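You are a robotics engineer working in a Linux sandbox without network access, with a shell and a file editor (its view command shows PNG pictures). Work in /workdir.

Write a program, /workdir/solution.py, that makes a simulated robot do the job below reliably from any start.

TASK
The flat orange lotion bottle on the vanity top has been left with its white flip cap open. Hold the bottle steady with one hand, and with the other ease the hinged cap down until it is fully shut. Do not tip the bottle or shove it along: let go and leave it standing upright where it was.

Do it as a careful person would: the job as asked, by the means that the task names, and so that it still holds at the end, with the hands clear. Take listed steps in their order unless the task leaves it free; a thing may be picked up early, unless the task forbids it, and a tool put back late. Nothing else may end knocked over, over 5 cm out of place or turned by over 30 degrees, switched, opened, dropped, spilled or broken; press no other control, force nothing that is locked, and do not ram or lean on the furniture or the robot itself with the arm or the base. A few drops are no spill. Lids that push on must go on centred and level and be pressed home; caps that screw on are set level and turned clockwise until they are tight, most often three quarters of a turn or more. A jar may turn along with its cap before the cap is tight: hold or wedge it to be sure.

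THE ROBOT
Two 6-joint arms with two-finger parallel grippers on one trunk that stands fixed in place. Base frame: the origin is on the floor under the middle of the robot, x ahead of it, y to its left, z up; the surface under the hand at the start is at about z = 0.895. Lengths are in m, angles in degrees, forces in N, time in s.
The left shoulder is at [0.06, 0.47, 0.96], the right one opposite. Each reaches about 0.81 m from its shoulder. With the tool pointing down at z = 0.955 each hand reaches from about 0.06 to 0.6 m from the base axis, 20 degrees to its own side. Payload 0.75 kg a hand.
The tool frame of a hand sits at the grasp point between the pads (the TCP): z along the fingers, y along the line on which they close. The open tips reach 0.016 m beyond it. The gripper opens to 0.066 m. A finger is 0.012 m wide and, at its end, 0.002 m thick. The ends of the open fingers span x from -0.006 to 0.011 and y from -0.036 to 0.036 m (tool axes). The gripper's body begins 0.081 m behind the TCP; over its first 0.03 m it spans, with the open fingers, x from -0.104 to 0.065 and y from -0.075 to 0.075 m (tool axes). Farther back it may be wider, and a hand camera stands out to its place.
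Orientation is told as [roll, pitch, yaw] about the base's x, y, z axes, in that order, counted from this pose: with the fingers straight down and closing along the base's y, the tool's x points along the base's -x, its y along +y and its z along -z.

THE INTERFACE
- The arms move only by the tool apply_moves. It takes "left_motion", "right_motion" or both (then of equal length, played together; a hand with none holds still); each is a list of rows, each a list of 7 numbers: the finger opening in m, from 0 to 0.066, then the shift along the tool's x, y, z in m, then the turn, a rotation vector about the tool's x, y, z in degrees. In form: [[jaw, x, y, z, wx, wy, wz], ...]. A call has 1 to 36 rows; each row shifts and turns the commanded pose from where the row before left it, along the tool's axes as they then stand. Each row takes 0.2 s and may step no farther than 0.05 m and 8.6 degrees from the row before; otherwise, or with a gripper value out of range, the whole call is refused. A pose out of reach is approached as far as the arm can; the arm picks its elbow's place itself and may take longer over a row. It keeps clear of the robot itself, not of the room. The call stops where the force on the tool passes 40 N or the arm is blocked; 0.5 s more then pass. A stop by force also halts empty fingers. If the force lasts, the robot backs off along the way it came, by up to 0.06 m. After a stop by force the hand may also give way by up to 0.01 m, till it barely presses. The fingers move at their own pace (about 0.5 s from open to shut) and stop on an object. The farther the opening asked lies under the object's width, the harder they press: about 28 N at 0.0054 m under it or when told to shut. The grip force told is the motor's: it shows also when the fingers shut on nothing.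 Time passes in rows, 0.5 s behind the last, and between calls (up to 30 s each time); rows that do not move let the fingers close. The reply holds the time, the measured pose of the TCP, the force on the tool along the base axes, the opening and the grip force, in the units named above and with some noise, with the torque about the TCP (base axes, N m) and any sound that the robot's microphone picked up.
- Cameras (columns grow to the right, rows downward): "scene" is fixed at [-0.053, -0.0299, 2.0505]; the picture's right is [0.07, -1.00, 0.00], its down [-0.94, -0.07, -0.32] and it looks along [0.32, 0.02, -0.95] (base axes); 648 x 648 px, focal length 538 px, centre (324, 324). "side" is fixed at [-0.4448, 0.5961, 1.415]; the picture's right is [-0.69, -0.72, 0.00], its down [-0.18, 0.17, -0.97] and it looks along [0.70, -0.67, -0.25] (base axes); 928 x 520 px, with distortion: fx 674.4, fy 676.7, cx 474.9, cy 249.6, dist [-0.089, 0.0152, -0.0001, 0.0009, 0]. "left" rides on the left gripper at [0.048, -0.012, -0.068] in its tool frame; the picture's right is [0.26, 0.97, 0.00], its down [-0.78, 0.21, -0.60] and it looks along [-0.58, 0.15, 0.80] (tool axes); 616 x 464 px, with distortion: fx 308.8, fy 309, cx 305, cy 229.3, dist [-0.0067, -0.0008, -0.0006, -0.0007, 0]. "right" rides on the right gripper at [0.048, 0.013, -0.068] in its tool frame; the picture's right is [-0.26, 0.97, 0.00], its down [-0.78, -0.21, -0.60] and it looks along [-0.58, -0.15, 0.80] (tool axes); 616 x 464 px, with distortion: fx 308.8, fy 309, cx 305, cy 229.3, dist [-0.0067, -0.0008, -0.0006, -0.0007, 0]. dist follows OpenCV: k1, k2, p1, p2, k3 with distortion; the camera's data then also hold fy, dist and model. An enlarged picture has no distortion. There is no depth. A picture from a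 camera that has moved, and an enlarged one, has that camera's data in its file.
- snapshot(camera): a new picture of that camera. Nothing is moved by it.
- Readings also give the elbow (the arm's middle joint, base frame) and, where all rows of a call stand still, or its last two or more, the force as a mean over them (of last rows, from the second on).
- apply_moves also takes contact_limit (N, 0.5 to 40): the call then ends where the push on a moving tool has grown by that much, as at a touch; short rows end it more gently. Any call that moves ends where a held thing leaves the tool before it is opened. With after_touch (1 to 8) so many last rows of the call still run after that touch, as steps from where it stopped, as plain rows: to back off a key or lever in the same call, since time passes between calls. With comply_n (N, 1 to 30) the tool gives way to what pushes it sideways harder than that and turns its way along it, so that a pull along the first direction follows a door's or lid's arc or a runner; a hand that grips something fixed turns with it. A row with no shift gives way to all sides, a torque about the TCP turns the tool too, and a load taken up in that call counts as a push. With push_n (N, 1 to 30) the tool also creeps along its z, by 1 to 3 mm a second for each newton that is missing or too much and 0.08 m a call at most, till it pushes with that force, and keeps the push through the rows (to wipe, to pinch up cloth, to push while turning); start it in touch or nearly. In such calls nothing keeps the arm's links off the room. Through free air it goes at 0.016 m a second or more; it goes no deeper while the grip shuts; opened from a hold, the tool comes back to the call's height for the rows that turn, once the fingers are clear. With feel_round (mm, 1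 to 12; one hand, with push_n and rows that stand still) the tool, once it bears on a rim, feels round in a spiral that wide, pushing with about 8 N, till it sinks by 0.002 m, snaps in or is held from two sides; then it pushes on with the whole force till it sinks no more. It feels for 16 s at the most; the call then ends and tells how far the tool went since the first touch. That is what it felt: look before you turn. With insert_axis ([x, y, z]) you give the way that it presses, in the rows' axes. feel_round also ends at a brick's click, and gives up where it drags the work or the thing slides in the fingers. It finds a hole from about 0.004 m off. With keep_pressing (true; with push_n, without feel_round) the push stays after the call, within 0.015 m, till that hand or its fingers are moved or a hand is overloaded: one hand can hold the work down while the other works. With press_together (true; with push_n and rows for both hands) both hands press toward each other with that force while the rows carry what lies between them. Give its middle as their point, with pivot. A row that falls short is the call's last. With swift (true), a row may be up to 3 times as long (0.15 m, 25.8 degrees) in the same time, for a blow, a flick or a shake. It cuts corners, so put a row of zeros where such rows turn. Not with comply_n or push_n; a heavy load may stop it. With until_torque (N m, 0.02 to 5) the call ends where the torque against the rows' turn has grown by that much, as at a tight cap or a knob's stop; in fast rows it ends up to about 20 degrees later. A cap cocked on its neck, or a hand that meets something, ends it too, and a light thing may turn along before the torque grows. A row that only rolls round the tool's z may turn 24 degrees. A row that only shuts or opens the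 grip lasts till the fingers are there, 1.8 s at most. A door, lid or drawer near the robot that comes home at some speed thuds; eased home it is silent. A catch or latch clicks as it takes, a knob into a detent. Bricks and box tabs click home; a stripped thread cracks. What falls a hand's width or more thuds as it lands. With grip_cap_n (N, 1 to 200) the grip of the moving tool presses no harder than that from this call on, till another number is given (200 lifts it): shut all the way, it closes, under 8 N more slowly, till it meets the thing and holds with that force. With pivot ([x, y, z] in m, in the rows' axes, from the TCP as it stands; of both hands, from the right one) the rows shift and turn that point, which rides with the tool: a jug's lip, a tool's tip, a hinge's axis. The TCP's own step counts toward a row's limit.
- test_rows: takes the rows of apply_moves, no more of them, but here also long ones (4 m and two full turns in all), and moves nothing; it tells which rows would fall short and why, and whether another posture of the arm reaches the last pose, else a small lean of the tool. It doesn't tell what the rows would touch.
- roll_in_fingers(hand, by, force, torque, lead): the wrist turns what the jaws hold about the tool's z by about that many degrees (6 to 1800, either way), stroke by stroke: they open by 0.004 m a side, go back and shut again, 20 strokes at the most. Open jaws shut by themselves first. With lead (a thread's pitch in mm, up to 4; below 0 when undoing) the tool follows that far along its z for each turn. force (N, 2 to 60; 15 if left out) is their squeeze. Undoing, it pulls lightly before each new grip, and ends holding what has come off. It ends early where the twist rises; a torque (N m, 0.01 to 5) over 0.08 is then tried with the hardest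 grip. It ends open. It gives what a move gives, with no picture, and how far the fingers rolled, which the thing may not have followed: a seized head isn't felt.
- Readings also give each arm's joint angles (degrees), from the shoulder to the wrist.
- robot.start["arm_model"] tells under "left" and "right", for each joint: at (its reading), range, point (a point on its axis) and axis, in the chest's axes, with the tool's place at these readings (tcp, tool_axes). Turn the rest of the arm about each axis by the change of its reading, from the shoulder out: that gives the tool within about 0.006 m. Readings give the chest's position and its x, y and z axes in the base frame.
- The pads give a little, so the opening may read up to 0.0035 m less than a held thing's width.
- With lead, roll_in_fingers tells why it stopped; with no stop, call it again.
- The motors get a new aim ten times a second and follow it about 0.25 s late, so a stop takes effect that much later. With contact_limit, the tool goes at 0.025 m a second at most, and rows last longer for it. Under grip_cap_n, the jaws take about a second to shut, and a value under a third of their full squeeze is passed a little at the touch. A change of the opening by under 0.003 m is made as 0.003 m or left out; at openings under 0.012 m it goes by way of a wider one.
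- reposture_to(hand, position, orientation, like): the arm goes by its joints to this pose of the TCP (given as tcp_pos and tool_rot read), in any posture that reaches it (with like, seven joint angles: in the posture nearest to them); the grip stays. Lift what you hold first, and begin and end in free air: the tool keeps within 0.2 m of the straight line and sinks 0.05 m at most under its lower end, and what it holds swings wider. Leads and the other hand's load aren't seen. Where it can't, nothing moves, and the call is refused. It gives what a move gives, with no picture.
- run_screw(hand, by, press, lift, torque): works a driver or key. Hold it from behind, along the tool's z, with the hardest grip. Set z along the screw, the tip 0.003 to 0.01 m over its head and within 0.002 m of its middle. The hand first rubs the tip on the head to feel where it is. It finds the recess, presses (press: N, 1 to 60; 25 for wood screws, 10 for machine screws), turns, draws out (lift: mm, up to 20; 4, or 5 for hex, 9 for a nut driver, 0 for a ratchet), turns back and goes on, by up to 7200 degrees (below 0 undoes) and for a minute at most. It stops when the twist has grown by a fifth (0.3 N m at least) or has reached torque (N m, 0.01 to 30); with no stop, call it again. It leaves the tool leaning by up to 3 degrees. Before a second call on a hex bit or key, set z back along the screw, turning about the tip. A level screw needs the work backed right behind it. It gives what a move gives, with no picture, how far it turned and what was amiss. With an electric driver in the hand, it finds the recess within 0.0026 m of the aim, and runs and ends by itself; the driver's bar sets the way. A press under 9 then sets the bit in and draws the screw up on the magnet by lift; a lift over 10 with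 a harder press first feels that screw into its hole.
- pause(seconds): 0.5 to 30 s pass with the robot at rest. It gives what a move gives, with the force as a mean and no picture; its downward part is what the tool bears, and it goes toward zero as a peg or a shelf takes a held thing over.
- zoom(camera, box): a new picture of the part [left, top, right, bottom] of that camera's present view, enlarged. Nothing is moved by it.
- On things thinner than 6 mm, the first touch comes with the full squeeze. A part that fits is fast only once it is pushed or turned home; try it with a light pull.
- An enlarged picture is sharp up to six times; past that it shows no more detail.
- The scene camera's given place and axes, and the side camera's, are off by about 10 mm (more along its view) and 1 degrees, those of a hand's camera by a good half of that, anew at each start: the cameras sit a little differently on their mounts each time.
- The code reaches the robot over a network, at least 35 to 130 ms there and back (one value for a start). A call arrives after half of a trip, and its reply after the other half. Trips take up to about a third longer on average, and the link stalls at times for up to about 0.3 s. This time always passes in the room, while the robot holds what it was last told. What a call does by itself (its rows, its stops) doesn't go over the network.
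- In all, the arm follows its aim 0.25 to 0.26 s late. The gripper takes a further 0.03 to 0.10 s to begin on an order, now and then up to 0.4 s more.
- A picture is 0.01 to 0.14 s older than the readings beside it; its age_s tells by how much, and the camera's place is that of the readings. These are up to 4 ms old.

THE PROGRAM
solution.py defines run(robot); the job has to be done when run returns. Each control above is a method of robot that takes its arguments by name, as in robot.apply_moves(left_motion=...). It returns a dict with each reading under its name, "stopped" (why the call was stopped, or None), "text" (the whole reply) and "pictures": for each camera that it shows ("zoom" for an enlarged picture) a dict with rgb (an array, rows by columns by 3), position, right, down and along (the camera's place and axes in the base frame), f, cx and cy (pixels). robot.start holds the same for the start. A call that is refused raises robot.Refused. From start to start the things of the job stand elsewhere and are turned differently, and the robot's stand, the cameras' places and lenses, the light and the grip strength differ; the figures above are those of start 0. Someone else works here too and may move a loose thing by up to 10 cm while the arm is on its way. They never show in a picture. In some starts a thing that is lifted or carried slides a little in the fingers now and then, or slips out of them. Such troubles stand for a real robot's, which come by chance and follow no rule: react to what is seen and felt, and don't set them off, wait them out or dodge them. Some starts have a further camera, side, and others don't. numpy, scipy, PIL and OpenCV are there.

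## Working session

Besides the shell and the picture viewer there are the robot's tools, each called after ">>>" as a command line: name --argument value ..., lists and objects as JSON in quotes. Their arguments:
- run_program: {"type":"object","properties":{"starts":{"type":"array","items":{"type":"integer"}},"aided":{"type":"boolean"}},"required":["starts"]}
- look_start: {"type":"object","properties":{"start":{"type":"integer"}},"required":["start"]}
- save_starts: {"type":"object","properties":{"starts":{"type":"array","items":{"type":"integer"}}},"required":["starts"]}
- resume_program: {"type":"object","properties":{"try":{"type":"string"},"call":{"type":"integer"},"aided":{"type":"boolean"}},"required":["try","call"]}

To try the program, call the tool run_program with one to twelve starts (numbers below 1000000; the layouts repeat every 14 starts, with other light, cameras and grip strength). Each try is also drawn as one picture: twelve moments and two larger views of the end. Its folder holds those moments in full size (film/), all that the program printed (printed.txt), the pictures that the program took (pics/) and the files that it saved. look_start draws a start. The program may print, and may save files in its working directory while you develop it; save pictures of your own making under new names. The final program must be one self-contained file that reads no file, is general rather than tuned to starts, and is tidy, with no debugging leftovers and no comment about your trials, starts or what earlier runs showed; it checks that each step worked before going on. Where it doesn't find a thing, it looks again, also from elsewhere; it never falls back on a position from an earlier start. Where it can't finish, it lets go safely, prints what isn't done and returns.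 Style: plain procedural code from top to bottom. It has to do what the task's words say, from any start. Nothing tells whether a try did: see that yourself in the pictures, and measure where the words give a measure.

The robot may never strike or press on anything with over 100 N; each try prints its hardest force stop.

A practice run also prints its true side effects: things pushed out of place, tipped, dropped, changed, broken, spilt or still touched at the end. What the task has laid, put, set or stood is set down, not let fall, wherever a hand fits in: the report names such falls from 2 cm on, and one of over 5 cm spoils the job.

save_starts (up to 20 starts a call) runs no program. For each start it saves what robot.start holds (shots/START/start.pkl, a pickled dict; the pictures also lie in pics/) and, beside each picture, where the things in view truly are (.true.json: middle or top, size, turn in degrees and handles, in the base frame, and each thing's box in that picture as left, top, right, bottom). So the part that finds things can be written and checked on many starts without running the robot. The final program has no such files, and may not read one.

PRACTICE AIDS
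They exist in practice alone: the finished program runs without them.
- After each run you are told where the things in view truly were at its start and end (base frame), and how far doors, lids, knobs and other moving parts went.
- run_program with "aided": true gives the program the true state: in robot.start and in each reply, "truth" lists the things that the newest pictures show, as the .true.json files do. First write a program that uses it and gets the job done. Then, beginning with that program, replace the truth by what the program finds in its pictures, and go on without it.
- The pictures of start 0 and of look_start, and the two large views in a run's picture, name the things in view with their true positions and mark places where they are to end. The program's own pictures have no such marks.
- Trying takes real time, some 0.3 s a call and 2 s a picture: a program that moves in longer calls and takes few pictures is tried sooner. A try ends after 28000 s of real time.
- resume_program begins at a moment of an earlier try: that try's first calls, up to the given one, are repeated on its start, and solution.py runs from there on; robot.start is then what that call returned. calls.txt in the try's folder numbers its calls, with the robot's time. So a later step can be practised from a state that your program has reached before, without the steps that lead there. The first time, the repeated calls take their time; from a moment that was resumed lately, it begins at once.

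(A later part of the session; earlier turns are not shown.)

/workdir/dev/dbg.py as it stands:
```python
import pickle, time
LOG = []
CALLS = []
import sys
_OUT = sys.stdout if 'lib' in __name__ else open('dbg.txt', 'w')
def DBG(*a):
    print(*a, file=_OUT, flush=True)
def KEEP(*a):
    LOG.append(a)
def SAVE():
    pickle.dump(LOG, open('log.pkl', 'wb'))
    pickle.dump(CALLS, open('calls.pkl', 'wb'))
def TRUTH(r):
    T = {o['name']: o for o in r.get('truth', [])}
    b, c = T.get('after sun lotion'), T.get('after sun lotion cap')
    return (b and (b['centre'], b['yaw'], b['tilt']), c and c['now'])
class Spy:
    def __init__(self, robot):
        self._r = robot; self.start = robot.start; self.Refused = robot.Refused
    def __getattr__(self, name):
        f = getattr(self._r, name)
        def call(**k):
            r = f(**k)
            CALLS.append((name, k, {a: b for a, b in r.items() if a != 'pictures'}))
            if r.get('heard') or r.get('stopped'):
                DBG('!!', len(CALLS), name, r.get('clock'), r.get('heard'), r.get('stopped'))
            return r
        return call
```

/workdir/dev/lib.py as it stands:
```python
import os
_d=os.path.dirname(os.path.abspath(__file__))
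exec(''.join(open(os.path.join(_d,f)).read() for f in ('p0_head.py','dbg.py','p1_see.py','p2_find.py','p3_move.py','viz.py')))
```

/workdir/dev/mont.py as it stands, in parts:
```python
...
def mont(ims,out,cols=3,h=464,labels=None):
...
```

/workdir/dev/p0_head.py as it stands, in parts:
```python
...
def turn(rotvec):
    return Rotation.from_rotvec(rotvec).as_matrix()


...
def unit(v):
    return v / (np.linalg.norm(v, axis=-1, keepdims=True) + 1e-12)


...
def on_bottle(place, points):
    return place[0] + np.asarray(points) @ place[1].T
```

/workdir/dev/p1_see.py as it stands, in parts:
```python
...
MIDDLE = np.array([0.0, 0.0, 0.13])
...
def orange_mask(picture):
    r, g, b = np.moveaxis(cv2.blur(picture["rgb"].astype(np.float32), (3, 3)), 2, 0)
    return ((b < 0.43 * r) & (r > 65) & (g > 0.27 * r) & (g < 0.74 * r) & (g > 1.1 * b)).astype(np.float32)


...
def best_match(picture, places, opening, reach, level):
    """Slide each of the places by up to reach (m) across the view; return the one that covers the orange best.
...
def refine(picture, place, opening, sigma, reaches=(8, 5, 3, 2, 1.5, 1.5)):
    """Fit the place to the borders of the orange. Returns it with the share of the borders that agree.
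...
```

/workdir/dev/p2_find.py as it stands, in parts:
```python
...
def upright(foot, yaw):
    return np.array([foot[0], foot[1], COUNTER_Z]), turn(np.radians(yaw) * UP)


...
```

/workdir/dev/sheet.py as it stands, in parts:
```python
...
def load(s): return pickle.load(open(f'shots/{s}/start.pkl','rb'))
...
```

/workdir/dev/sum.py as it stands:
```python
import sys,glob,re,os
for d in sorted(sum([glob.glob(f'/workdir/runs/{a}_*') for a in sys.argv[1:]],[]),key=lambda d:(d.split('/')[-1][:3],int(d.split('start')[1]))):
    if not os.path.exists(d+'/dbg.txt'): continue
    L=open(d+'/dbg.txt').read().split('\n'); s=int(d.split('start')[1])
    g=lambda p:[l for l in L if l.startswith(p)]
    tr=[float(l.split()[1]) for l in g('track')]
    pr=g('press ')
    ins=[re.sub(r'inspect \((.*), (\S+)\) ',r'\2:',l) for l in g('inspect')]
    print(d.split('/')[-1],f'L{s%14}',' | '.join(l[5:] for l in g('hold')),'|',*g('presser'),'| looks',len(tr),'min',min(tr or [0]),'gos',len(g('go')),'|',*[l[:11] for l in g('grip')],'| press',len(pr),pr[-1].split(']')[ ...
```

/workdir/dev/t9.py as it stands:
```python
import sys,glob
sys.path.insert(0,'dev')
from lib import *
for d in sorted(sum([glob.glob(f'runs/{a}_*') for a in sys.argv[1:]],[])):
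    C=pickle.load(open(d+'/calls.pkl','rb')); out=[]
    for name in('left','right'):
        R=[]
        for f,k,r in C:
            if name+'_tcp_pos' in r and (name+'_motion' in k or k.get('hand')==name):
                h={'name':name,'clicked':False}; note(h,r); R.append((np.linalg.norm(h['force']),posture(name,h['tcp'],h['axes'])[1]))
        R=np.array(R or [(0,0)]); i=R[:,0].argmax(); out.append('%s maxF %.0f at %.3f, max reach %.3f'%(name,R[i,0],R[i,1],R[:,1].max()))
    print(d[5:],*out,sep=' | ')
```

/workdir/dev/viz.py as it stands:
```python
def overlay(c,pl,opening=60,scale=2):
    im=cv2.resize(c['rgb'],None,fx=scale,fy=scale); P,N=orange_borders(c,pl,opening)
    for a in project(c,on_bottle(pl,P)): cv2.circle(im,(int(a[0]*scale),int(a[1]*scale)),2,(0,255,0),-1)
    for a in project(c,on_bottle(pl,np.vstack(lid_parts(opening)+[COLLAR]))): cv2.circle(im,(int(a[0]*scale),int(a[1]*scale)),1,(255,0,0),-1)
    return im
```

>>> run_program --starts '[100,101,102,103,104,105,106,107,108,109,110,111]' --aided false

```text
start 100: the program ran to its end; ended at 75 s after 70 calls; force stops 0; side effects: none; picture: runs/010_start100/film.png
truly, at the start (base frame, m): after sun lotion middle [0.452, 0.028, 0.986], turned -70.0 degrees; after sun lotion cap middle [0.462, 0.032, 1.095], turned to 60.0 degrees (shut 0.0, open 125.0); hand soap pump middle [0.656, 0.3, 1.074], slid to -0.0 (shut 0.0, open 0.014); hand soap middle [0.662, 0.305, 0.971], turned -50.0 degrees
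truly, at the end (base frame, m): after sun lotion middle [0.453, 0.027, 0.986], turned -70.0 degrees; after sun lotion cap middle [0.451, 0.026, 1.081], turned to -0.0 degrees (shut 0.0, open 125.0); jar candle middle [0.56, 0.098, 0.932], turned 0.0 degrees; hand soap pump middle [0.656, 0.3, 1.074], slid to -0.0 (shut 0.0, open 0.014); hand soap middle [0.662, 0.305, 0.971], turned -50.0 degrees; rose hand wash pump middle [0.684, -0.129, 1.074], slid to -0.0 (shut 0.0, open 0.014); top vanity drawer middle [0.493, 0.041, 0.765], slid to 0.0 (shut 0.0, open 0.39); rose hand wash middle [0.69, -0.125, 0.971], turned -60.0 degrees; teal toothbrush middle [0.751, 0.302, 0.992], turned -79.0 degrees; powder brush middle [0.771, -0.001, 0.984], turned -111.0 degrees; blue toothbrush middle [0.754, 0.317, 0.989], turned -100.0 degrees; toothbrush cup middle [0.775, 0.31, 0.95], turned 0.0 degrees; deodorant cap middle [0.79, -0.145, 1.065], turned -55.0 degrees; brush cup middle [0.786, -0.008, 0.945], turned 0.0 degrees; purple emery board middle [0.779, -0.089, 0.975], turned -79.0 degrees; blue emery board middle [0.778, -0.071, 0.975], turned -101.0 degrees
truly, parts that move: after sun lotion cap turns from 0 (shut) to 125 (open) degrees: 60 at the start, -0 to 60 on the way, -0 at the end; hand soap pump slides from 0 (shut) to 14 (open) mm: -0 at the start, -0 to -0 on the way, -0 at the end; top vanity drawer slides from 0 (shut) to 390 (open) mm: 0 at the start, 0 to 0 on the way, 0 at the end; rose hand wash pump slides from 0 (shut) to 14 (open) mm: -0 at the start, -0 to -0 on the way, -0 at the end
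Done: the cap is shut and the bottle stands where it was.

start 101: the program ran to its end; ended at 67 s after 67 calls; force stops 0; side effects: none; picture: runs/010_start101/film.png
truly, at the start (base frame, m): after sun lotion middle [0.45, -0.082, 0.986], turned -76.0 degrees; after sun lotion cap middle [0.46, -0.079, 1.095], turned to 60.0 degrees (shut 0.0, open 125.0); hand soap pump middle [0.656, 0.3, 1.074], slid to -0.0 (shut 0.0, open 0.014); hand soap middle [0.662, 0.305, 0.971], turned -50.0 degrees
truly, at the end (base frame, m): after sun lotion middle [0.451, -0.083, 0.986], turned -76.0 degrees; after sun lotion cap middle [0.449, -0.083, 1.081], turned to -0.0 degrees (shut 0.0, open 125.0); jar candle middle [0.56, 0.098, 0.932], turned 0.0 degrees; top vanity drawer middle [0.493, 0.041, 0.765], slid to 0.0 (shut 0.0, open 0.39); dental tape lid middle [0.464, 0.042, 0.748], turned to -0.0 degrees (shut 0.0, open 120.0); rose hand wash pump middle [0.684, -0.129, 1.074], slid to -0.0 (shut 0.0, open 0.014); hand soap pump middle [0.656, 0.3, 1.074], slid to -0.0 (shut 0.0, open 0.014); powder brush middle [0.771, -0.001, 0.984], turned -111.0 degrees; rose hand wash middle [0.69, -0.125, 0.971], turned -60.0 degrees; hand soap middle [0.662, 0.305, 0.971], turned -50.0 degrees; blue emery board middle [0.778, -0.071, 0.975], turned -101.0 degrees; brush cup middle [0.786, -0.008, 0.945], turned 0.0 degrees; purple emery board middle [0.779, -0.089, 0.975], turned -79.0 degrees; glass tumbler middle [0.788, -0.08, 0.95], turned 0.0 degrees; teal toothbrush middle [0.751, 0.302, 0.992], turned -79.0 degrees; deodorant cap middle [0.79, -0.145, 1.065], turned -55.0 degrees
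truly, parts that move: after sun lotion cap turns from 0 (shut) to 125 (open) degrees: 60 at the start, -0 to 60 on the way, -0 at the end; hand soap pump slides from 0 (shut) to 14 (open) mm: -0 at the start, -0 to -0 on the way, -0 at the end; top vanity drawer slides from 0 (shut) to 390 (open) mm: 0 at the start, 0 to 0 on the way, 0 at the end; rose hand wash pump slides from 0 (shut) to 14 (open) mm: -0 at the start, -0 to -0 on the way, -0 at the end; dental tape lid turns from 0 (shut) to 120 (open) degrees: -0 at the start, -0 to -0 on the way, -0 at the end; right sink hot tap turns from 0 (shut) to 80 (open) degrees: 0 at the start, 0 to 0 on the way, 0 at the end
Done: the cap is shut and the bottle stands where it was.

start 102: the program ran to its end; ended at 56 s after 57 calls; force stops 0; side effects: none; picture: runs/010_start102/film.png
truly, at the start (base frame, m): after sun lotion middle [0.399, 0.012, 0.986], turned 168.0 degrees; after sun lotion cap middle [0.397, 0.002, 1.095], turned to 60.0 degrees (shut 0.0, open 125.0); hand soap pump middle [0.606, 0.3, 1.074], slid to -0.0 (shut 0.0, open 0.014); hand soap middle [0.612, 0.305, 0.971], turned -50.0 degrees; distilled water bottle cap middle [0.31, -0.9, 1.058], turned -90.0 degrees; mint mouthwash bottle cap middle [0.41, -0.885, 1.048], turned -80.0 degrees
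truly, at the end (base frame, m): after sun lotion middle [0.4, 0.012, 0.986], turned 168.0 degrees; after sun lotion cap middle [0.4, 0.013, 1.081], turned to -0.0 degrees (shut 0.0, open 125.0); rose hand wash pump middle [0.634, -0.129, 1.074], slid to -0.0 (shut 0.0, open 0.014); jar candle middle [0.51, 0.098, 0.932], turned 0.0 degrees; rose hand wash middle [0.64, -0.125, 0.971], turned -60.0 degrees; top vanity drawer middle [0.443, 0.041, 0.765], slid to 0.0 (shut 0.0, open 0.39); deodorant cap middle [0.74, -0.145, 1.065], turned -55.0 degrees; powder brush middle [0.721, -0.001, 0.984], turned -111.0 degrees; purple emery board middle [0.729, -0.089, 0.975], turned -79.0 degrees; blue emery board middle [0.728, -0.071, 0.975], turned -101.0 degrees; deodorant spray middle [0.74, -0.145, 0.986], turned -55.0 degrees; glass tumbler middle [0.738, -0.08, 0.95], turned 0.0 degrees; brush cup middle [0.736, -0.008, 0.945], turned 0.0 degrees; right sink hot tap middle [0.728, -0.317, 0.926], turned to 0.0 degrees (shut 0.0, open 80.0); hand soap pump middle [0.606, 0.3, 1.074], slid to -0.0 (shut 0.0, open 0.014)
truly, parts that move: after sun lotion cap turns from 0 (shut) to 125 (open) degrees: 60 at the start, -0 to 60 on the way, -0 at the end; hand soap pump slides from 0 (shut) to 14 (open) mm: -0 at the start, -0 to -0 on the way, -0 at the end; top vanity drawer slides from 0 (shut) to 390 (open) mm: 0 at the start, 0 to 0 on the way, 0 at the end; rose hand wash pump slides from 0 (shut) to 14 (open) mm: -0 at the start, -0 to -0 on the way, -0 at the end; right sink hot tap turns from 0 (shut) to 80 (open) degrees: 0 at the start, 0 to 0 on the way, 0 at the end
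Done: the cap is shut and the bottle stands where it was.

start 103: the program ran to its end; ended at 85 s after 81 calls; force stops 0; side effects: none; picture: runs/010_start103/film.png
truly, at the start (base frame, m): after sun lotion middle [0.56, 0.01, 0.986], turned -68.0 degrees; after sun lotion cap middle [0.57, 0.014, 1.095], turned to 60.0 degrees (shut 0.0, open 125.0); distilled water bottle cap middle [0.56, -0.8, 1.058], turned -90.0 degrees
truly, at the end (base frame, m): after sun lotion middle [0.56, 0.009, 0.986], turned -68.0 degrees; after sun lotion cap middle [0.559, 0.009, 1.081], turned to -0.0 degrees (shut 0.0, open 125.0); jar candle middle [0.76, 0.198, 0.932], turned 0.0 degrees; top vanity drawer middle [0.693, 0.141, 0.765], slid to 0.0 (shut 0.0, open 0.39); rose hand wash pump middle [0.884, -0.029, 1.074], slid to -0.0 (shut 0.0, open 0.014); hand soap pump middle [0.856, 0.4, 1.074], slid to -0.0 (shut 0.0, open 0.014); rose hand wash middle [0.89, -0.025, 0.971], turned -60.0 degrees
truly, parts that move: after sun lotion cap turns from 0 (shut) to 125 (open) degrees: 60 at the start, -0 to 60 on the way, -0 at the end; hand soap pump slides from 0 (shut) to 14 (open) mm: -0 at the start, -0 to -0 on the way, -0 at the end; top vanity drawer slides from 0 (shut) to 390 (open) mm: 0 at the start, 0 to 0 on the way, 0 at the end; rose hand wash pump slides from 0 (shut) to 14 (open) mm: -0 at the start, -0 to -0 on the way, -0 at the end
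Done: the cap is shut and the bottle stands where it was.

start 104: the program ran to its end; ended at 76 s after 72 calls; force stops 0; side effects: none; picture: runs/010_start104/film.png
truly, at the start (base frame, m): after sun lotion middle [0.388, 0.011, 0.986], turned -81.0 degrees; after sun lotion cap middle [0.399, 0.013, 1.095], turned to 60.0 degrees (shut 0.0, open 125.0); hand soap pump middle [0.706, 0.3, 1.074], slid to -0.0 (shut 0.0, open 0.014)
truly, at the end (base frame, m): after sun lotion middle [0.388, 0.011, 0.986], turned -81.0 degrees; after sun lotion cap middle [0.387, 0.01, 1.081], turned to -0.0 degrees (shut 0.0, open 125.0); jar candle middle [0.61, 0.098, 0.932], turned 0.0 degrees; top vanity drawer middle [0.543, 0.041, 0.765], slid to 0.0 (shut 0.0, open 0.39); hand soap pump middle [0.706, 0.3, 1.074], slid to -0.0 (shut 0.0, open 0.014); hand soap middle [0.712, 0.305, 0.971], turned -50.0 degrees; rose hand wash pump middle [0.734, -0.129, 1.074], slid to -0.0 (shut 0.0, open 0.014)
truly, parts that move: after sun lotion cap turns from 0 (shut) to 125 (open) degrees: 60 at the start, -0 to 60 on the way, -0 at the end; hand soap pump slides from 0 (shut) to 14 (open) mm: -0 at the start, -0 to -0 on the way, -0 at the end; top vanity drawer slides from 0 (shut) to 390 (open) mm: 0 at the start, 0 to 0 on the way, 0 at the end; rose hand wash pump slides from 0 (shut) to 14 (open) mm: -0 at the start, -0 to -0 on the way, -0 at the end
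Done: the cap is shut and the bottle stands where it was.

start 105: the program ran to its end; ended at 61 s after 57 calls; force stops 0; side effects: none; picture: runs/010_start105/film.png
truly, at the start (base frame, m): after sun lotion middle [0.333, -0.05, 0.986], turned 74.0 degrees; after sun lotion cap middle [0.323, -0.047, 1.095], turned to 60.0 degrees (shut 0.0, open 125.0); hand soap pump middle [0.656, 0.3, 1.074], slid to -0.0 (shut 0.0, open 0.014); hand soap middle [0.662, 0.305, 0.971], turned -50.0 degrees
truly, at the end (base frame, m): after sun lotion middle [0.336, -0.049, 0.986], turned 74.0 degrees; after sun lotion cap middle [0.337, -0.05, 1.082], turned to -0.0 degrees (shut 0.0, open 125.0); jar candle middle [0.56, 0.098, 0.932], turned 0.0 degrees; rose hand wash pump middle [0.684, -0.129, 1.074], slid to -0.0 (shut 0.0, open 0.014); rose hand wash middle [0.69, -0.125, 0.971], turned -60.0 degrees; dental tape lid middle [0.464, 0.042, 0.748], turned to -0.0 degrees (shut 0.0, open 120.0); top vanity drawer middle [0.493, 0.041, 0.765], slid to 0.0 (shut 0.0, open 0.39); hand soap pump middle [0.656, 0.3, 1.074], slid to -0.0 (shut 0.0, open 0.014)
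truly, parts that move: after sun lotion cap turns from 0 (shut) to 125 (open) degrees: 60 at the start, -0 to 60 on the way, -0 at the end; hand soap pump slides from 0 (shut) to 14 (open) mm: -0 at the start, -0 to -0 on the way, -0 at the end; dental tape lid turns from 0 (shut) to 120 (open) degrees: -0 at the start, -0 to -0 on the way, -0 at the end; top vanity drawer slides from 0 (shut) to 390 (open) mm: 0 at the start, 0 to 0 on the way, 0 at the end; rose hand wash pump slides from 0 (shut) to 14 (open) mm: -0 at the start, -0 to -0 on the way, -0 at the end
Done: the cap is shut and the bottle stands where it was.

start 106: the program ran to its end; ended at 72 s after 70 calls; force stops 0; side effects: none; picture: runs/010_start106/film.png
truly, at the start (base frame, m): after sun lotion middle [0.543, -0.008, 0.986], turned -25.0 degrees; after sun lotion cap middle [0.548, 0.002, 1.095], turned to 60.0 degrees (shut 0.0, open 125.0); distilled water bottle cap middle [0.46, -0.8, 1.058], turned -90.0 degrees; distilled water bottle middle [0.46, -0.8, 0.979], turned -90.0 degrees; mint mouthwash bottle cap middle [0.56, -0.785, 1.048], turned -80.0 degrees
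truly, at the end (base frame, m): after sun lotion middle [0.544, -0.009, 0.986], turned -26.0 degrees; after sun lotion cap middle [0.543, -0.01, 1.081], turned to -0.0 degrees (shut 0.0, open 125.0); jar candle middle [0.66, 0.198, 0.932], turned 0.0 degrees; top vanity drawer middle [0.593, 0.141, 0.765], slid to 0.0 (shut 0.0, open 0.39); rose hand wash pump middle [0.784, -0.029, 1.074], slid to -0.0 (shut 0.0, open 0.014); rose hand wash middle [0.79, -0.025, 0.971], turned -60.0 degrees
truly, parts that move: after sun lotion cap turns from 0 (shut) to 125 (open) degrees: 60 at the start, -0 to 60 on the way, -0 at the end; top vanity drawer slides from 0 (shut) to 390 (open) mm: 0 at the start, 0 to 0 on the way, 0 at the end; rose hand wash pump slides from 0 (shut) to 14 (open) mm: -0 at the start, -0 to -0 on the way, -0 at the end; right sink hot tap turns from 0 (shut) to 80 (open) degrees: 0 at the start, 0 to 0 on the way, 0 at the end; hand soap pump slides from 0 (shut) to 14 (open) mm: -0 at the start, -0 to -0 on the way, -0 at the end
Done: the cap is shut and the bottle stands where it was.

start 107: the program ran to its end; ended at 55 s after 55 calls; force stops 0; side effects: none; picture: runs/010_start107/film.png
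truly, at the start (base frame, m): after sun lotion middle [0.416, -0.023, 0.986], turned 158.0 degrees; after sun lotion cap middle [0.412, -0.033, 1.095], turned to 60.0 degrees (shut 0.0, open 125.0); distilled water bottle cap middle [0.41, -0.85, 1.058], turned -90.0 degrees; hand soap pump middle [0.706, 0.35, 1.074], slid to -0.0 (shut 0.0, open 0.014); mint mouthwash bottle cap middle [0.51, -0.835, 1.048], turned -80.0 degrees; distilled water bottle middle [0.41, -0.85, 0.979], turned -90.0 degrees
truly, at the end (base frame, m): after sun lotion middle [0.417, -0.024, 0.986], turned 158.0 degrees; after sun lotion cap middle [0.417, -0.023, 1.081], turned to -0.0 degrees (shut 0.0, open 125.0); jar candle middle [0.61, 0.148, 0.932], turned 0.0 degrees; rose hand wash pump middle [0.734, -0.079, 1.074], slid to -0.0 (shut 0.0, open 0.014); rose hand wash middle [0.74, -0.075, 0.971], turned -60.0 degrees
truly, parts that move: after sun lotion cap turns from 0 (shut) to 125 (open) degrees: 60 at the start, -0 to 60 on the way, -0 at the end; hand soap pump slides from 0 (shut) to 14 (open) mm: -0 at the start, -0 to -0 on the way, -0 at the end; top vanity drawer slides from 0 (shut) to 390 (open) mm: 0 at the start, 0 to 0 on the way, 0 at the end; rose hand wash pump slides from 0 (shut) to 14 (open) mm: -0 at the start, -0 to -0 on the way, -0 at the end
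Done: the cap is shut and the bottle stands where it was.

start 108: the program ran to its end; ended at 88 s after 65 calls; force stops 0; side effects: none; picture: runs/010_start108/film.png
truly, at the start (base frame, m): after sun lotion middle [0.485, 0.017, 0.986], turned 151.0 degrees; after sun lotion cap middle [0.48, 0.008, 1.095], turned to 60.0 degrees (shut 0.0, open 125.0); distilled water bottle cap middle [0.51, -0.85, 1.058], turned -90.0 degrees
truly, at the end (base frame, m): after sun lotion middle [0.485, 0.017, 0.986], turned 151.0 degrees; after sun lotion cap middle [0.48, 0.008, 1.095], turned to 60.0 degrees (shut 0.0, open 125.0); distilled water bottle cap middle [0.51, -0.85, 1.058], turned -90.0 degrees
truly, parts that move: after sun lotion cap turns from 0 (shut) to 125 (open) degrees: 60 at the start, 60 to 60 on the way, 60 at the end; top vanity drawer slides from 0 (shut) to 390 (open) mm: 0 at the start, 0 to 0 on the way, 0 at the end; rose hand wash pump slides from 0 (shut) to 14 (open) mm: -0 at the start, -0 to -0 on the way, -0 at the end
Not done: the bottle could not be taken hold of

start 109: the program ran to its end; ended at 71 s after 68 calls; force stops 0; side effects: none; picture: runs/010_start109/film.png
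truly, at the start (base frame, m): after sun lotion middle [0.384, -0.055, 0.986], turned -172.0 degrees; after sun lotion cap middle [0.385, -0.066, 1.095], turned to 60.0 degrees (shut 0.0, open 125.0); hand soap pump middle [0.656, 0.35, 1.074], slid to -0.0 (shut 0.0, open 0.014); distilled water bottle cap middle [0.36, -0.85, 1.058], turned -90.0 degrees; mint mouthwash bottle cap middle [0.46, -0.835, 1.048], turned -80.0 degrees; hand soap middle [0.662, 0.355, 0.971], turned -50.0 degrees; distilled water bottle middle [0.36, -0.85, 0.979], turned -90.0 degrees; mint mouthwash bottle middle [0.46, -0.835, 0.974], turned -80.0 degrees
truly, at the end (base frame, m): after sun lotion middle [0.385, -0.054, 0.986], turned -172.0 degrees; after sun lotion cap middle [0.385, -0.052, 1.081], turned to -0.0 degrees (shut 0.0, open 125.0); jar candle middle [0.56, 0.148, 0.932], turned 0.0 degrees; top vanity drawer middle [0.493, 0.091, 0.765], slid to 0.0 (shut 0.0, open 0.39); rose hand wash pump middle [0.684, -0.079, 1.074], slid to -0.0 (shut 0.0, open 0.014); rose hand wash middle [0.69, -0.075, 0.971], turned -60.0 degrees; hand soap pump middle [0.656, 0.35, 1.074], slid to -0.0 (shut 0.0, open 0.014); powder brush middle [0.771, 0.049, 0.984], turned -111.0 degrees; hand soap middle [0.662, 0.355, 0.971], turned -50.0 degrees
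truly, parts that move: after sun lotion cap turns from 0 (shut) to 125 (open) degrees: 60 at the start, -0 to 60 on the way, -0 at the end; hand soap pump slides from 0 (shut) to 14 (open) mm: -0 at the start, -0 to -0 on the way, -0 at the end; rose hand wash pump slides from 0 (shut) to 14 (open) mm: -0 at the start, -0 to -0 on the way, -0 at the end; top vanity drawer slides from 0 (shut) to 390 (open) mm: 0 at the start, 0 to 0 on the way, 0 at the end
Done: the cap is shut and the bottle stands where it was.

start 110: the program ran to its end; ended at 75 s after 74 calls; force stops 0; side effects: none; picture: runs/010_start110/film.png
truly, at the start (base frame, m): after sun lotion middle [0.472, -0.013, 0.986], turned 10.0 degrees; after sun lotion cap middle [0.47, -0.002, 1.095], turned to 60.0 degrees (shut 0.0, open 125.0)
truly, at the end (base frame, m): after sun lotion middle [0.473, -0.012, 0.986], turned 10.0 degrees; after sun lotion cap middle [0.473, -0.014, 1.081], turned to -0.0 degrees (shut 0.0, open 125.0); jar candle middle [0.66, 0.098, 0.932], turned 0.0 degrees; hand soap pump middle [0.756, 0.3, 1.074], slid to -0.0 (shut 0.0, open 0.014); hand soap middle [0.762, 0.305, 0.971], turned -50.0 degrees
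truly, parts that move: after sun lotion cap turns from 0 (shut) to 125 (open) degrees: 60 at the start, -0 to 60 on the way, -0 at the end; top vanity drawer slides from 0 (shut) to 390 (open) mm: 0 at the start, 0 to 0 on the way, 0 at the end; rose hand wash pump slides from 0 (shut) to 14 (open) mm: -0 at the start, -0 to -0 on the way, -0 at the end; hand soap pump slides from 0 (shut) to 14 (open) mm: -0 at the start, -0 to -0 on the way, -0 at the end
Done: the cap is shut and the bottle stands where it was.

start 111: the program ran to its end; ended at 72 s after 71 calls; force stops 0; side effects: none; picture: runs/010_start111/film.png
truly, at the start (base frame, m): after sun lotion middle [0.438, -0.044, 0.986], turned -39.0 degrees; after sun lotion cap middle [0.445, -0.036, 1.095], turned to 60.0 degrees (shut 0.0, open 125.0); hand soap pump middle [0.656, 0.25, 1.074], slid to -0.0 (shut 0.0, open 0.014)
truly, at the end (base frame, m): after sun lotion middle [0.438, -0.046, 0.986], turned -40.0 degrees; after sun lotion cap middle [0.438, -0.046, 1.081], turned to -0.0 degrees (shut 0.0, open 125.0); jar candle middle [0.56, 0.048, 0.932], turned 0.0 degrees; top vanity drawer middle [0.493, -0.009, 0.765], slid to 0.0 (shut 0.0, open 0.39); dental tape lid middle [0.464, -0.008, 0.748], turned to -0.0 degrees (shut 0.0, open 120.0); rose hand wash pump middle [0.684, -0.179, 1.074], slid to -0.0 (shut 0.0, open 0.014); rose hand wash middle [0.69, -0.175, 0.971], turned -60.0 degrees; hand soap pump middle [0.656, 0.25, 1.074], slid to -0.0 (shut 0.0, open 0.014); hand soap middle [0.662, 0.255, 0.971], turned -50.0 degrees; powder brush middle [0.771, -0.051, 0.984], turned -111.0 degrees
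truly, parts that move: after sun lotion cap turns from 0 (shut) to 125 (open) degrees: 60 at the start, -0 to 60 on the way, -0 at the end; hand soap pump slides from 0 (shut) to 14 (open) mm: -0 at the start, -0 to -0 on the way, -0 at the end; top vanity drawer slides from 0 (shut) to 390 (open) mm: 0 at the start, 0 to 0 on the way, 0 at the end; dental tape lid turns from 0 (shut) to 120 (open) degrees: -0 at the start, -0 to -0 on the way, -0 at the end; rose hand wash pump slides from 0 (shut) to 14 (open) mm: -0 at the start, -0 to -0 on the way, -0 at the end
Done: the cap is shut and the bottle stands where it was.
```

```bash
cd /workdir && cat runs/010_start108/dbg.txt; ls runs/010_start108 runs/010_start108/pics | head -80; python3 dev/sum.py 010; python3 dev/t9.py 010
```

```text
calibrate left 0.97 [-3.4  2.7 10. ] [ 0.4 -0.4 -0.5]
calibrate right 0.93 [-0.6 -2.3  7.7] [-0.3  0.4  0.4]
identify [[2.3, 0.96, 0.83, 60.0, 149.67], [1.8, 0.72, 0.74, 60.0, -27.5]]
hold left [ 0.461 -0.001  0.895] 150 60 0.1 -30 14
track 0.69 [-58.5 -39.1  -5.4] [-0.4 -1.5 -1.7]
track 0.89 [46.7  7.4  1.1] [0.1 1.8 3.5]
LOST
identify [[2.3, 0.94, 0.83, 60.0, 149.72], [1.81, 0.73, 0.75, 60.0, -27.46]]
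hold left [ 0.461 -0.001  0.895] 150 60 0.1 -30 14
track 0.71 [-58.4 -39.2  -4.8] [-0.3 -1.1 -1.9]
track 0.88 [47.   7.5  0.9] [-0.1  1.5  3.8]
LOST
identify [[2.31, 0.96, 0.83, 60.0, 149.68], [1.82, 0.73, 0.75, 60.0, -27.45]]
hold left [ 0.461 -0.001  0.895] 150 60 0.1 -30 14
track 0.72 [-58.4 -39.   -5.1] [-0.2 -1.3 -1.8]
track 0.86 [46.7  7.3  1.2] [-0.1  1.6  3.8]
LOST
identify [[2.31, 0.95, 0.83, 60.0, 149.68], [1.81, 0.73, 0.75, 60.0, -27.46]]
hold left [ 0.461 -0.001  0.895] 150 60 0.1 -30 14
track 0.71 [-59.4 -39.5  -4.9] [-0.2 -1.5 -1.9]
track 0.85 [47.9  8.   0.7] [-0.1  1.7  3.7]
LOST
identify [[2.3, 0.95, 0.83, 60.0, 149.65], [1.8, 0.72, 0.75, 60.0, -27.46]]
hold left [ 0.461 -0.001  0.895] 150 60 0.1 -30 14
track 0.73 [-58.1 -39.2  -4.8] [-0.3 -1.2 -1.8]
track 0.9 [46.6  7.2  0.9] [-0.   1.5  3.7]
LOST
runs/010_start108:
calls.pkl
calls.txt
dbg.txt
film
film.png
log.pkl
pics
printed.txt
solution.py

runs/010_start108/pics:
000_left.json
000_left.png
000_right.json
000_right.png
000_scene.json
000_scene.png
000_side.json
000_side.png
001_scene.json
001_scene.png
002_zoom.json
002_zoom.png
005_left.json
005_left.png
008_left.json
008_left.png
017_scene.json
017_scene.png
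018_zoom.json
018_zoom.png
021_left.json
021_left.png
024_left.json
024_left.png
033_scene.json
033_scene.png
034_zoom.json
034_zoom.png
037_left.json
037_left.png
040_left.json
040_left.png
048_scene.json
048_scene.png
049_zoom.json
049_zoom.png
052_left.json
052_left.png
055_left.json
055_left.png
064_scene.json
064_scene.png
065_zoom.json
065_zoom.png
068_left.json
068_left.png
071_left.json
071_left.png
010_start100 L2 left [0.466 0.028 0.895] -71 60 0.0 -71 20 | presser 1.1 52 32 | looks 9 min 0.83 gos 26 | grip 0.0387 | press 15  [ 7.9  9.4 17.3 | ['None:60 0.68 0.34', 'None:2 0.79 0.25'] final [-3.9 -0.3 -7.8] [0.  0.2 1. ]
010_start101 L3 left [ 0.438 -0.069  0.895] -76 65 0.0 -76 20 | presser 0.4 45 40 | looks 9 min 0.88 gos 24 | grip 0.0387 | press 14  [ 4.7  4.9 19.7 | ['None:60 0.75 0.27', 'None:2 0.82 0.35'] final [ 0.1  0.8 -3.5] [-0.2  0.2  0.3]
010_start102 L4 left [0.403 0.031 0.895] 169 60 0.1 -11 14 | presser 1.0 75 32 | looks 9 min 0.7 gos 24 | grip 0.0388 | press 4  [11.6 12.8 13.4 | ['None:60 0.77 0.34', 'None:0 0.74 0.35'] final [ 1.6  5.1 -3.2] [ 0.  -0.3  0. ]
010_start103 L5 left [0.553 0.012 0.895] -68 60 0.0 -68 20 | presser 3.3 54 19 | looks 11 min 0.83 gos 30 | grip 0.039  | press 18  [ 4.5  3.4 13.5 | ['None:60 0.77 0.27', 'None:0 0.76 0.52'] final [ 1.9  0.9 -6.9] [-0.9  0.   1. ]
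010_start104 L6 left [0.378 0.02  0.895] -80 60 0.0 -80 20 | presser 0.6 55 32 | looks 11 min 0.84 gos 24 | grip 0.0378 | press 15  [ 4.3  9.  17.5 | ['None:60 0.76 0.35', 'None:2 0.79 0.36'] final [ 9.4 -2.2  8.6] [-1.8 -1.1  0. ]
010_start105 L7 right [ 0.33  -0.062  0.895] 75 60 0.0 75 20 | presser 0.0 -62 40 | looks 9 min 0.69 gos 24 | grip 0.0385 | press 4  [ 4.8 -7.2 12.3 | ['None:60 0.76 0.27', 'None:0 0.76 0.42'] final [ 3.6  5.  -1.7] [-0.2  0.1 -0.1]
010_start106 L8 left [ 0.554 -0.032  0.895] -26 55 0.3 -26 14 | presser 4.2 43 25 | looks 10 min 0.73 gos 26 | grip 0.0382 | press 13  [ 6.2 11.  11.1 | ['None:60 0.8 0.21', 'None:2 0.76 0.39'] final [3.1 1.3 1.2] [-0.1  0.1 -0.2]
010_start107 L9 left [ 0.417 -0.03   0.895] 157 60 0.1 -23 14 | presser 0.5 72 40 | looks 9 min 0.56 gos 23 | grip 0.0379 | press 3  [ 9.8  9.  15.6 | ['None:60 0.77 0.46', 'None:0 0.76 0.24'] final [ 2.4  4.1 -3.2] [ 0.2 -0.6 -0. ]
010_start108 L10 left [ 0.461 -0.001  0.895] 150 60 0.1 -30 14 | left [ 0.461 -0.001  0.895] 150 60 0.1 -30 14 | left [ 0.461 -0.001  0.895] 150 60 0.1 -30 14 | left [ 0.461 -0.001  0.895] 150 60 0.1 -30 14 | left [ 0.461 -0.001  0.895] 150 60 0.1 -30 14 | | looks 10 min 0.69 gos 0 | | press 0  | [] LOST LOST LOST LOST LOST
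010_start109 L11 right [ 0.388 -0.045  0.895] -172 60 0.1 8 14 | presser 1.5 -68 25 | looks 10 min 0.74 gos 26 | grip 0.0382 | press 11  [ 9.  -9.2  9.4 | ['None:55 0.75 0.33', 'None:0 0.82 0.37'] final [ 0.   0.4 -0.1] [-0.1 -0.2  0. ]
010_start110 L12 right [ 0.487 -0.01   0.895] 11 60 0.7 11 8 | presser 1.2 -69 25 | looks 11 min 0.66 gos 25 | grip 0.0377 | press 16  [ 8.9 -5.4 23.4 | ['None:60 0.8 0.17', 'None:2 0.86 0.31'] final [ 3.6 -1.9  5.1] [ 0.3 -0.1 -0. ]
010_start111 L13 left [ 0.425 -0.051  0.895] -39 60 0.1 -39 14 | presser 0.6 49 40 | looks 10 min 0.74 gos 26 | grip 0.0382 | press 14  [ 7.8  9.4 21.6 | ['None:60 0.82 0.58', 'None:2 0.79 0.38'] final [-1.9 -4.8  5.5] [-0.3  0.  -0.2]
010_start100 | left maxF 19 at 0.423, max reach 0.440 | right maxF 26 at 0.546, max reach 0.557
010_start101 | left maxF 22 at 0.497, max reach 0.518 | right maxF 23 at 0.447, max reach 0.517
010_start102 | left maxF 17 at 0.439, max reach 0.450 | right maxF 24 at 0.534, max reach 0.534
010_start103 | left maxF 24 at 0.505, max reach 0.526 | right maxF 33 at 0.574, max reach 0.582
010_start104 | left maxF 17 at 0.393, max reach 0.413 | right maxF 22 at 0.447, max reach 0.513
010_start105 | left maxF 23 at 0.530, max reach 0.530 | right maxF 16 at 0.330, max reach 0.366
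010_start106 | left maxF 21 at 0.484, max reach 0.508 | right maxF 29 at 0.543, max reach 0.563
010_start107 | left maxF 20 at 0.447, max reach 0.465 | right maxF 21 at 0.505, max reach 0.534
010_start108 | left maxF 19 at 0.382, max reach 0.463 | right maxF 0 at 0.000, max reach 0.000
010_start109 | left maxF 22 at 0.487, max reach 0.521 | right maxF 18 at 0.411, max reach 0.420
010_start110 | left maxF 26 at 0.496, max reach 0.535 | right maxF 20 at 0.462, max reach 0.480
010_start111 | left maxF 20 at 0.438, max reach 0.463 | right maxF 25 at 0.462, max reach 0.539
```

View /workdir/runs/010_start108/film.png

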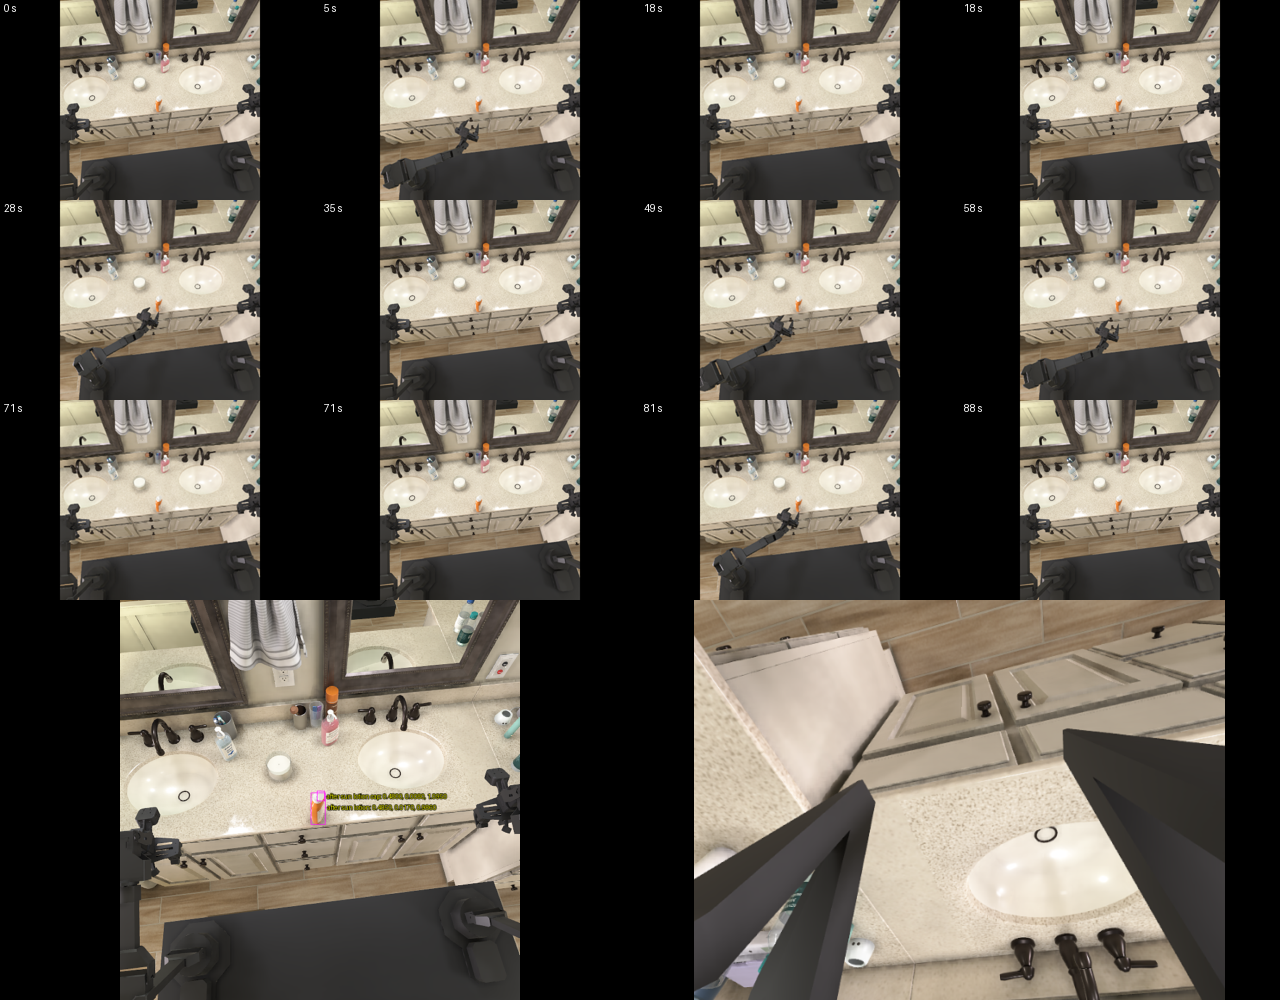

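```bash
cd /workdir && cat dev/lib.py dev/viz.py dev/mont.py dev/sum.py; ls dev
```

```text
import os
_d=os.path.dirname(os.path.abspath(__file__))
exec(''.join(open(os.path.join(_d,f)).read() for f in ('p0_head.py','dbg.py','p1_see.py','p2_find.py','p3_move.py','viz.py')))
def overlay(c,pl,opening=60,scale=2):
    im=cv2.resize(c['rgb'],None,fx=scale,fy=scale); P,N=orange_borders(c,pl,opening)
    for a in project(c,on_bottle(pl,P)): cv2.circle(im,(int(a[0]*scale),int(a[1]*scale)),2,(0,255,0),-1)
    for a in project(c,on_bottle(pl,np.vstack(lid_parts(opening)+[COLLAR]))): cv2.circle(im,(int(a[0]*scale),int(a[1]*scale)),1,(255,0,0),-1)
    return im
import cv2,sys,numpy as np
def mont(ims,out,cols=3,h=464,labels=None):
    L=[]
    for i,a in enumerate(ims):
        if isinstance(a,str): lab=a.split('/')[-1]; a=cv2.imread(a)
        else: lab=labels[i] if labels else str(i); a=np.ascontiguousarray(a[:,:,::-1])
        a=cv2.resize(a,(int(a.shape[1]*h/a.shape[0]),h),interpolation=cv2.INTER_AREA); cv2.putText(a,lab,(4,16),0,.5,(0,255,255),1,cv2.LINE_AA); L.append(a)
    rows=[np.hstack(L[i:i+cols]) for i in range(0,len(L),cols)]
    W=max(r.shape[1] for r in rows)
    cv2.imwrite(out,np.vstack([np.pad(r,((0,0),(0,W-r.shape[1]),(0,0))) for r in rows]))
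if __name__=='__main__':
    mont(sys.argv[4:],sys.argv[1],int(sys.argv[2]),int(sys.argv[3]))
import sys,glob,re,os
for d in sorted(sum([glob.glob(f'/workdir/runs/{a}_*') for a in sys.argv[1:]],[]),key=lambda d:(d.split('/')[-1][:3],int(d.split('start')[1]))):
    if not os.path.exists(d+'/dbg.txt'): continue
    L=open(d+'/dbg.txt').read().split('\n'); s=int(d.split('start')[1])
    g=lambda p:[l for l in L if l.startswith(p)]
    tr=[float(l.split()[1]) for l in g('track')]
    pr=g('press ')
    ins=[re.sub(r'inspect \((.*), (\S+)\) ',r'\2:',l) for l in g('inspect')]
    print(d.split('/')[-1],f'L{s%14}',' | '.join(l[5:] for l in g('hold')),'|',*g('presser'),'| looks',len(tr),'min',min(tr or [0]),'gos',len(g('go')),'|',*[l[:11] for l in g('grip')],'| press',len(pr),pr[-1].split(']')[-2] if pr else '','|',ins,*g('LOST'),*g('REFUSED'),*[l for l in g('!!') if not l.endswith('click None')],*g('final'))
base.py
build.sh
dbg.py
e1.py
e2.py
e3.py
fing.py
lib.py
m.png
mont.py
p0_head.py
p1_see.py
p2_find.py
p3_move.py
p4_job.py
plan.py
s2.py
s3.py
s4.py
s5.py
s6.py
shape.pkl
shape.py
sheet.py
sheet_all.png
sheet_crop.png
sheet_side.png
sum.py
t1.py
t2.py
t3.py
t4.py
t6.py
t8.py
t9.py
v5.py
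views.pkl
viz.py
```

View /workdir/runs/010_start108/pics/005_left.png

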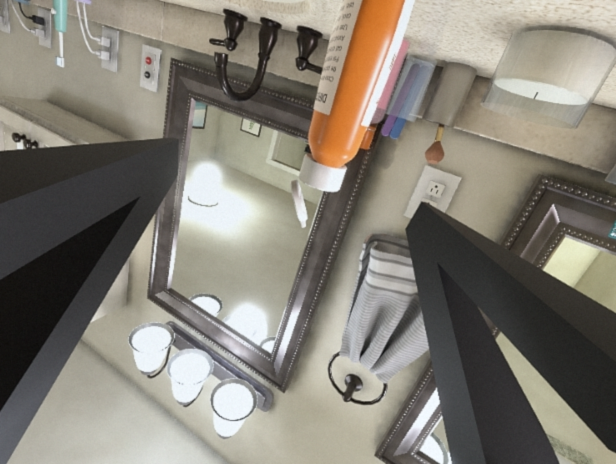

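```bash
cd /workdir/dev && cat > t10.py <<'EOF'
from lib import *
from mont import mont
L=pickle.load(open('/workdir/runs/010_start108/log.pkl','rb'))
looks=[l for l in L if l[0]=='look']
v,pl,op=looks[0][1:]
v2,pl2,_=looks[1][1:]
exp=upright([0.461,-0.001],150)
print(pl[0],pl2[0])
guess=exp
ims=[]
for reach, size in ((0.06, 1.0), (0.015, 0.5)):
    middle = on_bottle(guess, MIDDLE)
    sight = unit(middle - v["position"])
    tilts = [turn(sight * size * roll) @ guess[1] for roll in (0, -0.12, -0.06, 0.06, 0.12)]
    for d in (0, -0.03, -0.015, 0.015, 0.03,0.045):
        tries = [(middle + sight * size * d - axes @ MIDDLE, axes)  for axes in tilts]
        g,o=best_match(v, tries, op, reach, False)
        f,a=refine(v,g,op,[0.02] * 3 + [0.07] * 3)
        print(reach,d,round(o,3),((on_bottle(g,MIDDLE)-on_bottle(exp,MIDDLE))@exp[1]*1000).round(1),round(a,2),((on_bottle(f,MIDDLE)-on_bottle(exp,MIDDLE))@exp[1]*1000).round(1))
    tries = [(middle + sight * size * d - axes @ MIDDLE, axes) for d in (0, -0.03, -0.015, 0.015, 0.03) for axes in tilts]
    guess,o=best_match(v, tries, op, reach, False)
    ims.append(overlay(v,guess,op,3)[:750,700:1400])
ims.append(overlay(v,pl,op,3)[:750,700:1400])
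f,a=refine(v,pl2,op,[0.02] * 3 + [0.07] * 3); print(a,((on_bottle(f,MIDDLE)-on_bottle(exp,MIDDLE))@exp[1]*1000).round(1))
ims.append(overlay(v,f,op,3)[:750,700:1400])
m=cv2.resize((orange_mask(v)*255).astype(np.uint8),None,fx=3,fy=3)[:750,700:1400]
ims.append(np.dstack([m]*3))
mont(ims,'m.png',3,500)
EOF
python3 t10.py
```

```text
[0.52852709 0.0060748  0.88968949] [0.48836206 0.02241555 0.89196773]
0.06 0 0.74 [  3.  -35.1  -7.7] 0.91 [ -9.9 -33.8  -6.6]
0.06 -0.03 0.645 [ 31.2 -30.4 -11.5] 0.9 [ -9.9 -33.8  -6.5]
0.06 -0.015 0.692 [ 17.1 -33.2  -9.7] 0.9 [ -9.9 -33.8  -6.5]
0.06 0.015 0.764 [-11.1 -38.   -5.9] 0.9 [ -9.9 -33.8  -6.6]
0.06 0.03 0.833 [-26.5 -38.2  -6.2] 0.91 [ -9.9 -33.8  -6.5]
0.06 0.045 0.838 [-40.6 -40.1  -4.2] 0.68 [-58.3 -39.1  -5.3]
0.015 0 0.795 [-27.1 -31.8  -5.1] 0.68 [-58.2 -39.   -5.3]
0.015 -0.03 0.737 [-11.9 -30.3  -4.6] 0.91 [ -9.9 -33.8  -6.5]
0.015 -0.015 0.763 [-18.9 -30.9  -3.3] 0.68 [-58.1 -39.   -5.3]
0.015 0.015 0.807 [-34.1 -33.4  -4.1] 0.69 [-58.3 -39.   -5.4]
0.015 0.03 0.817 [-41.5 -34.7  -4.1] 0.69 [-58.3 -39.   -5.4]
0.015 0.045 0.828 [-49.2 -35.8  -4.9] 0.69 [-58.4 -39.   -5.4]
0.9090909090909091 [ -9.9 -33.8  -6.5]
```

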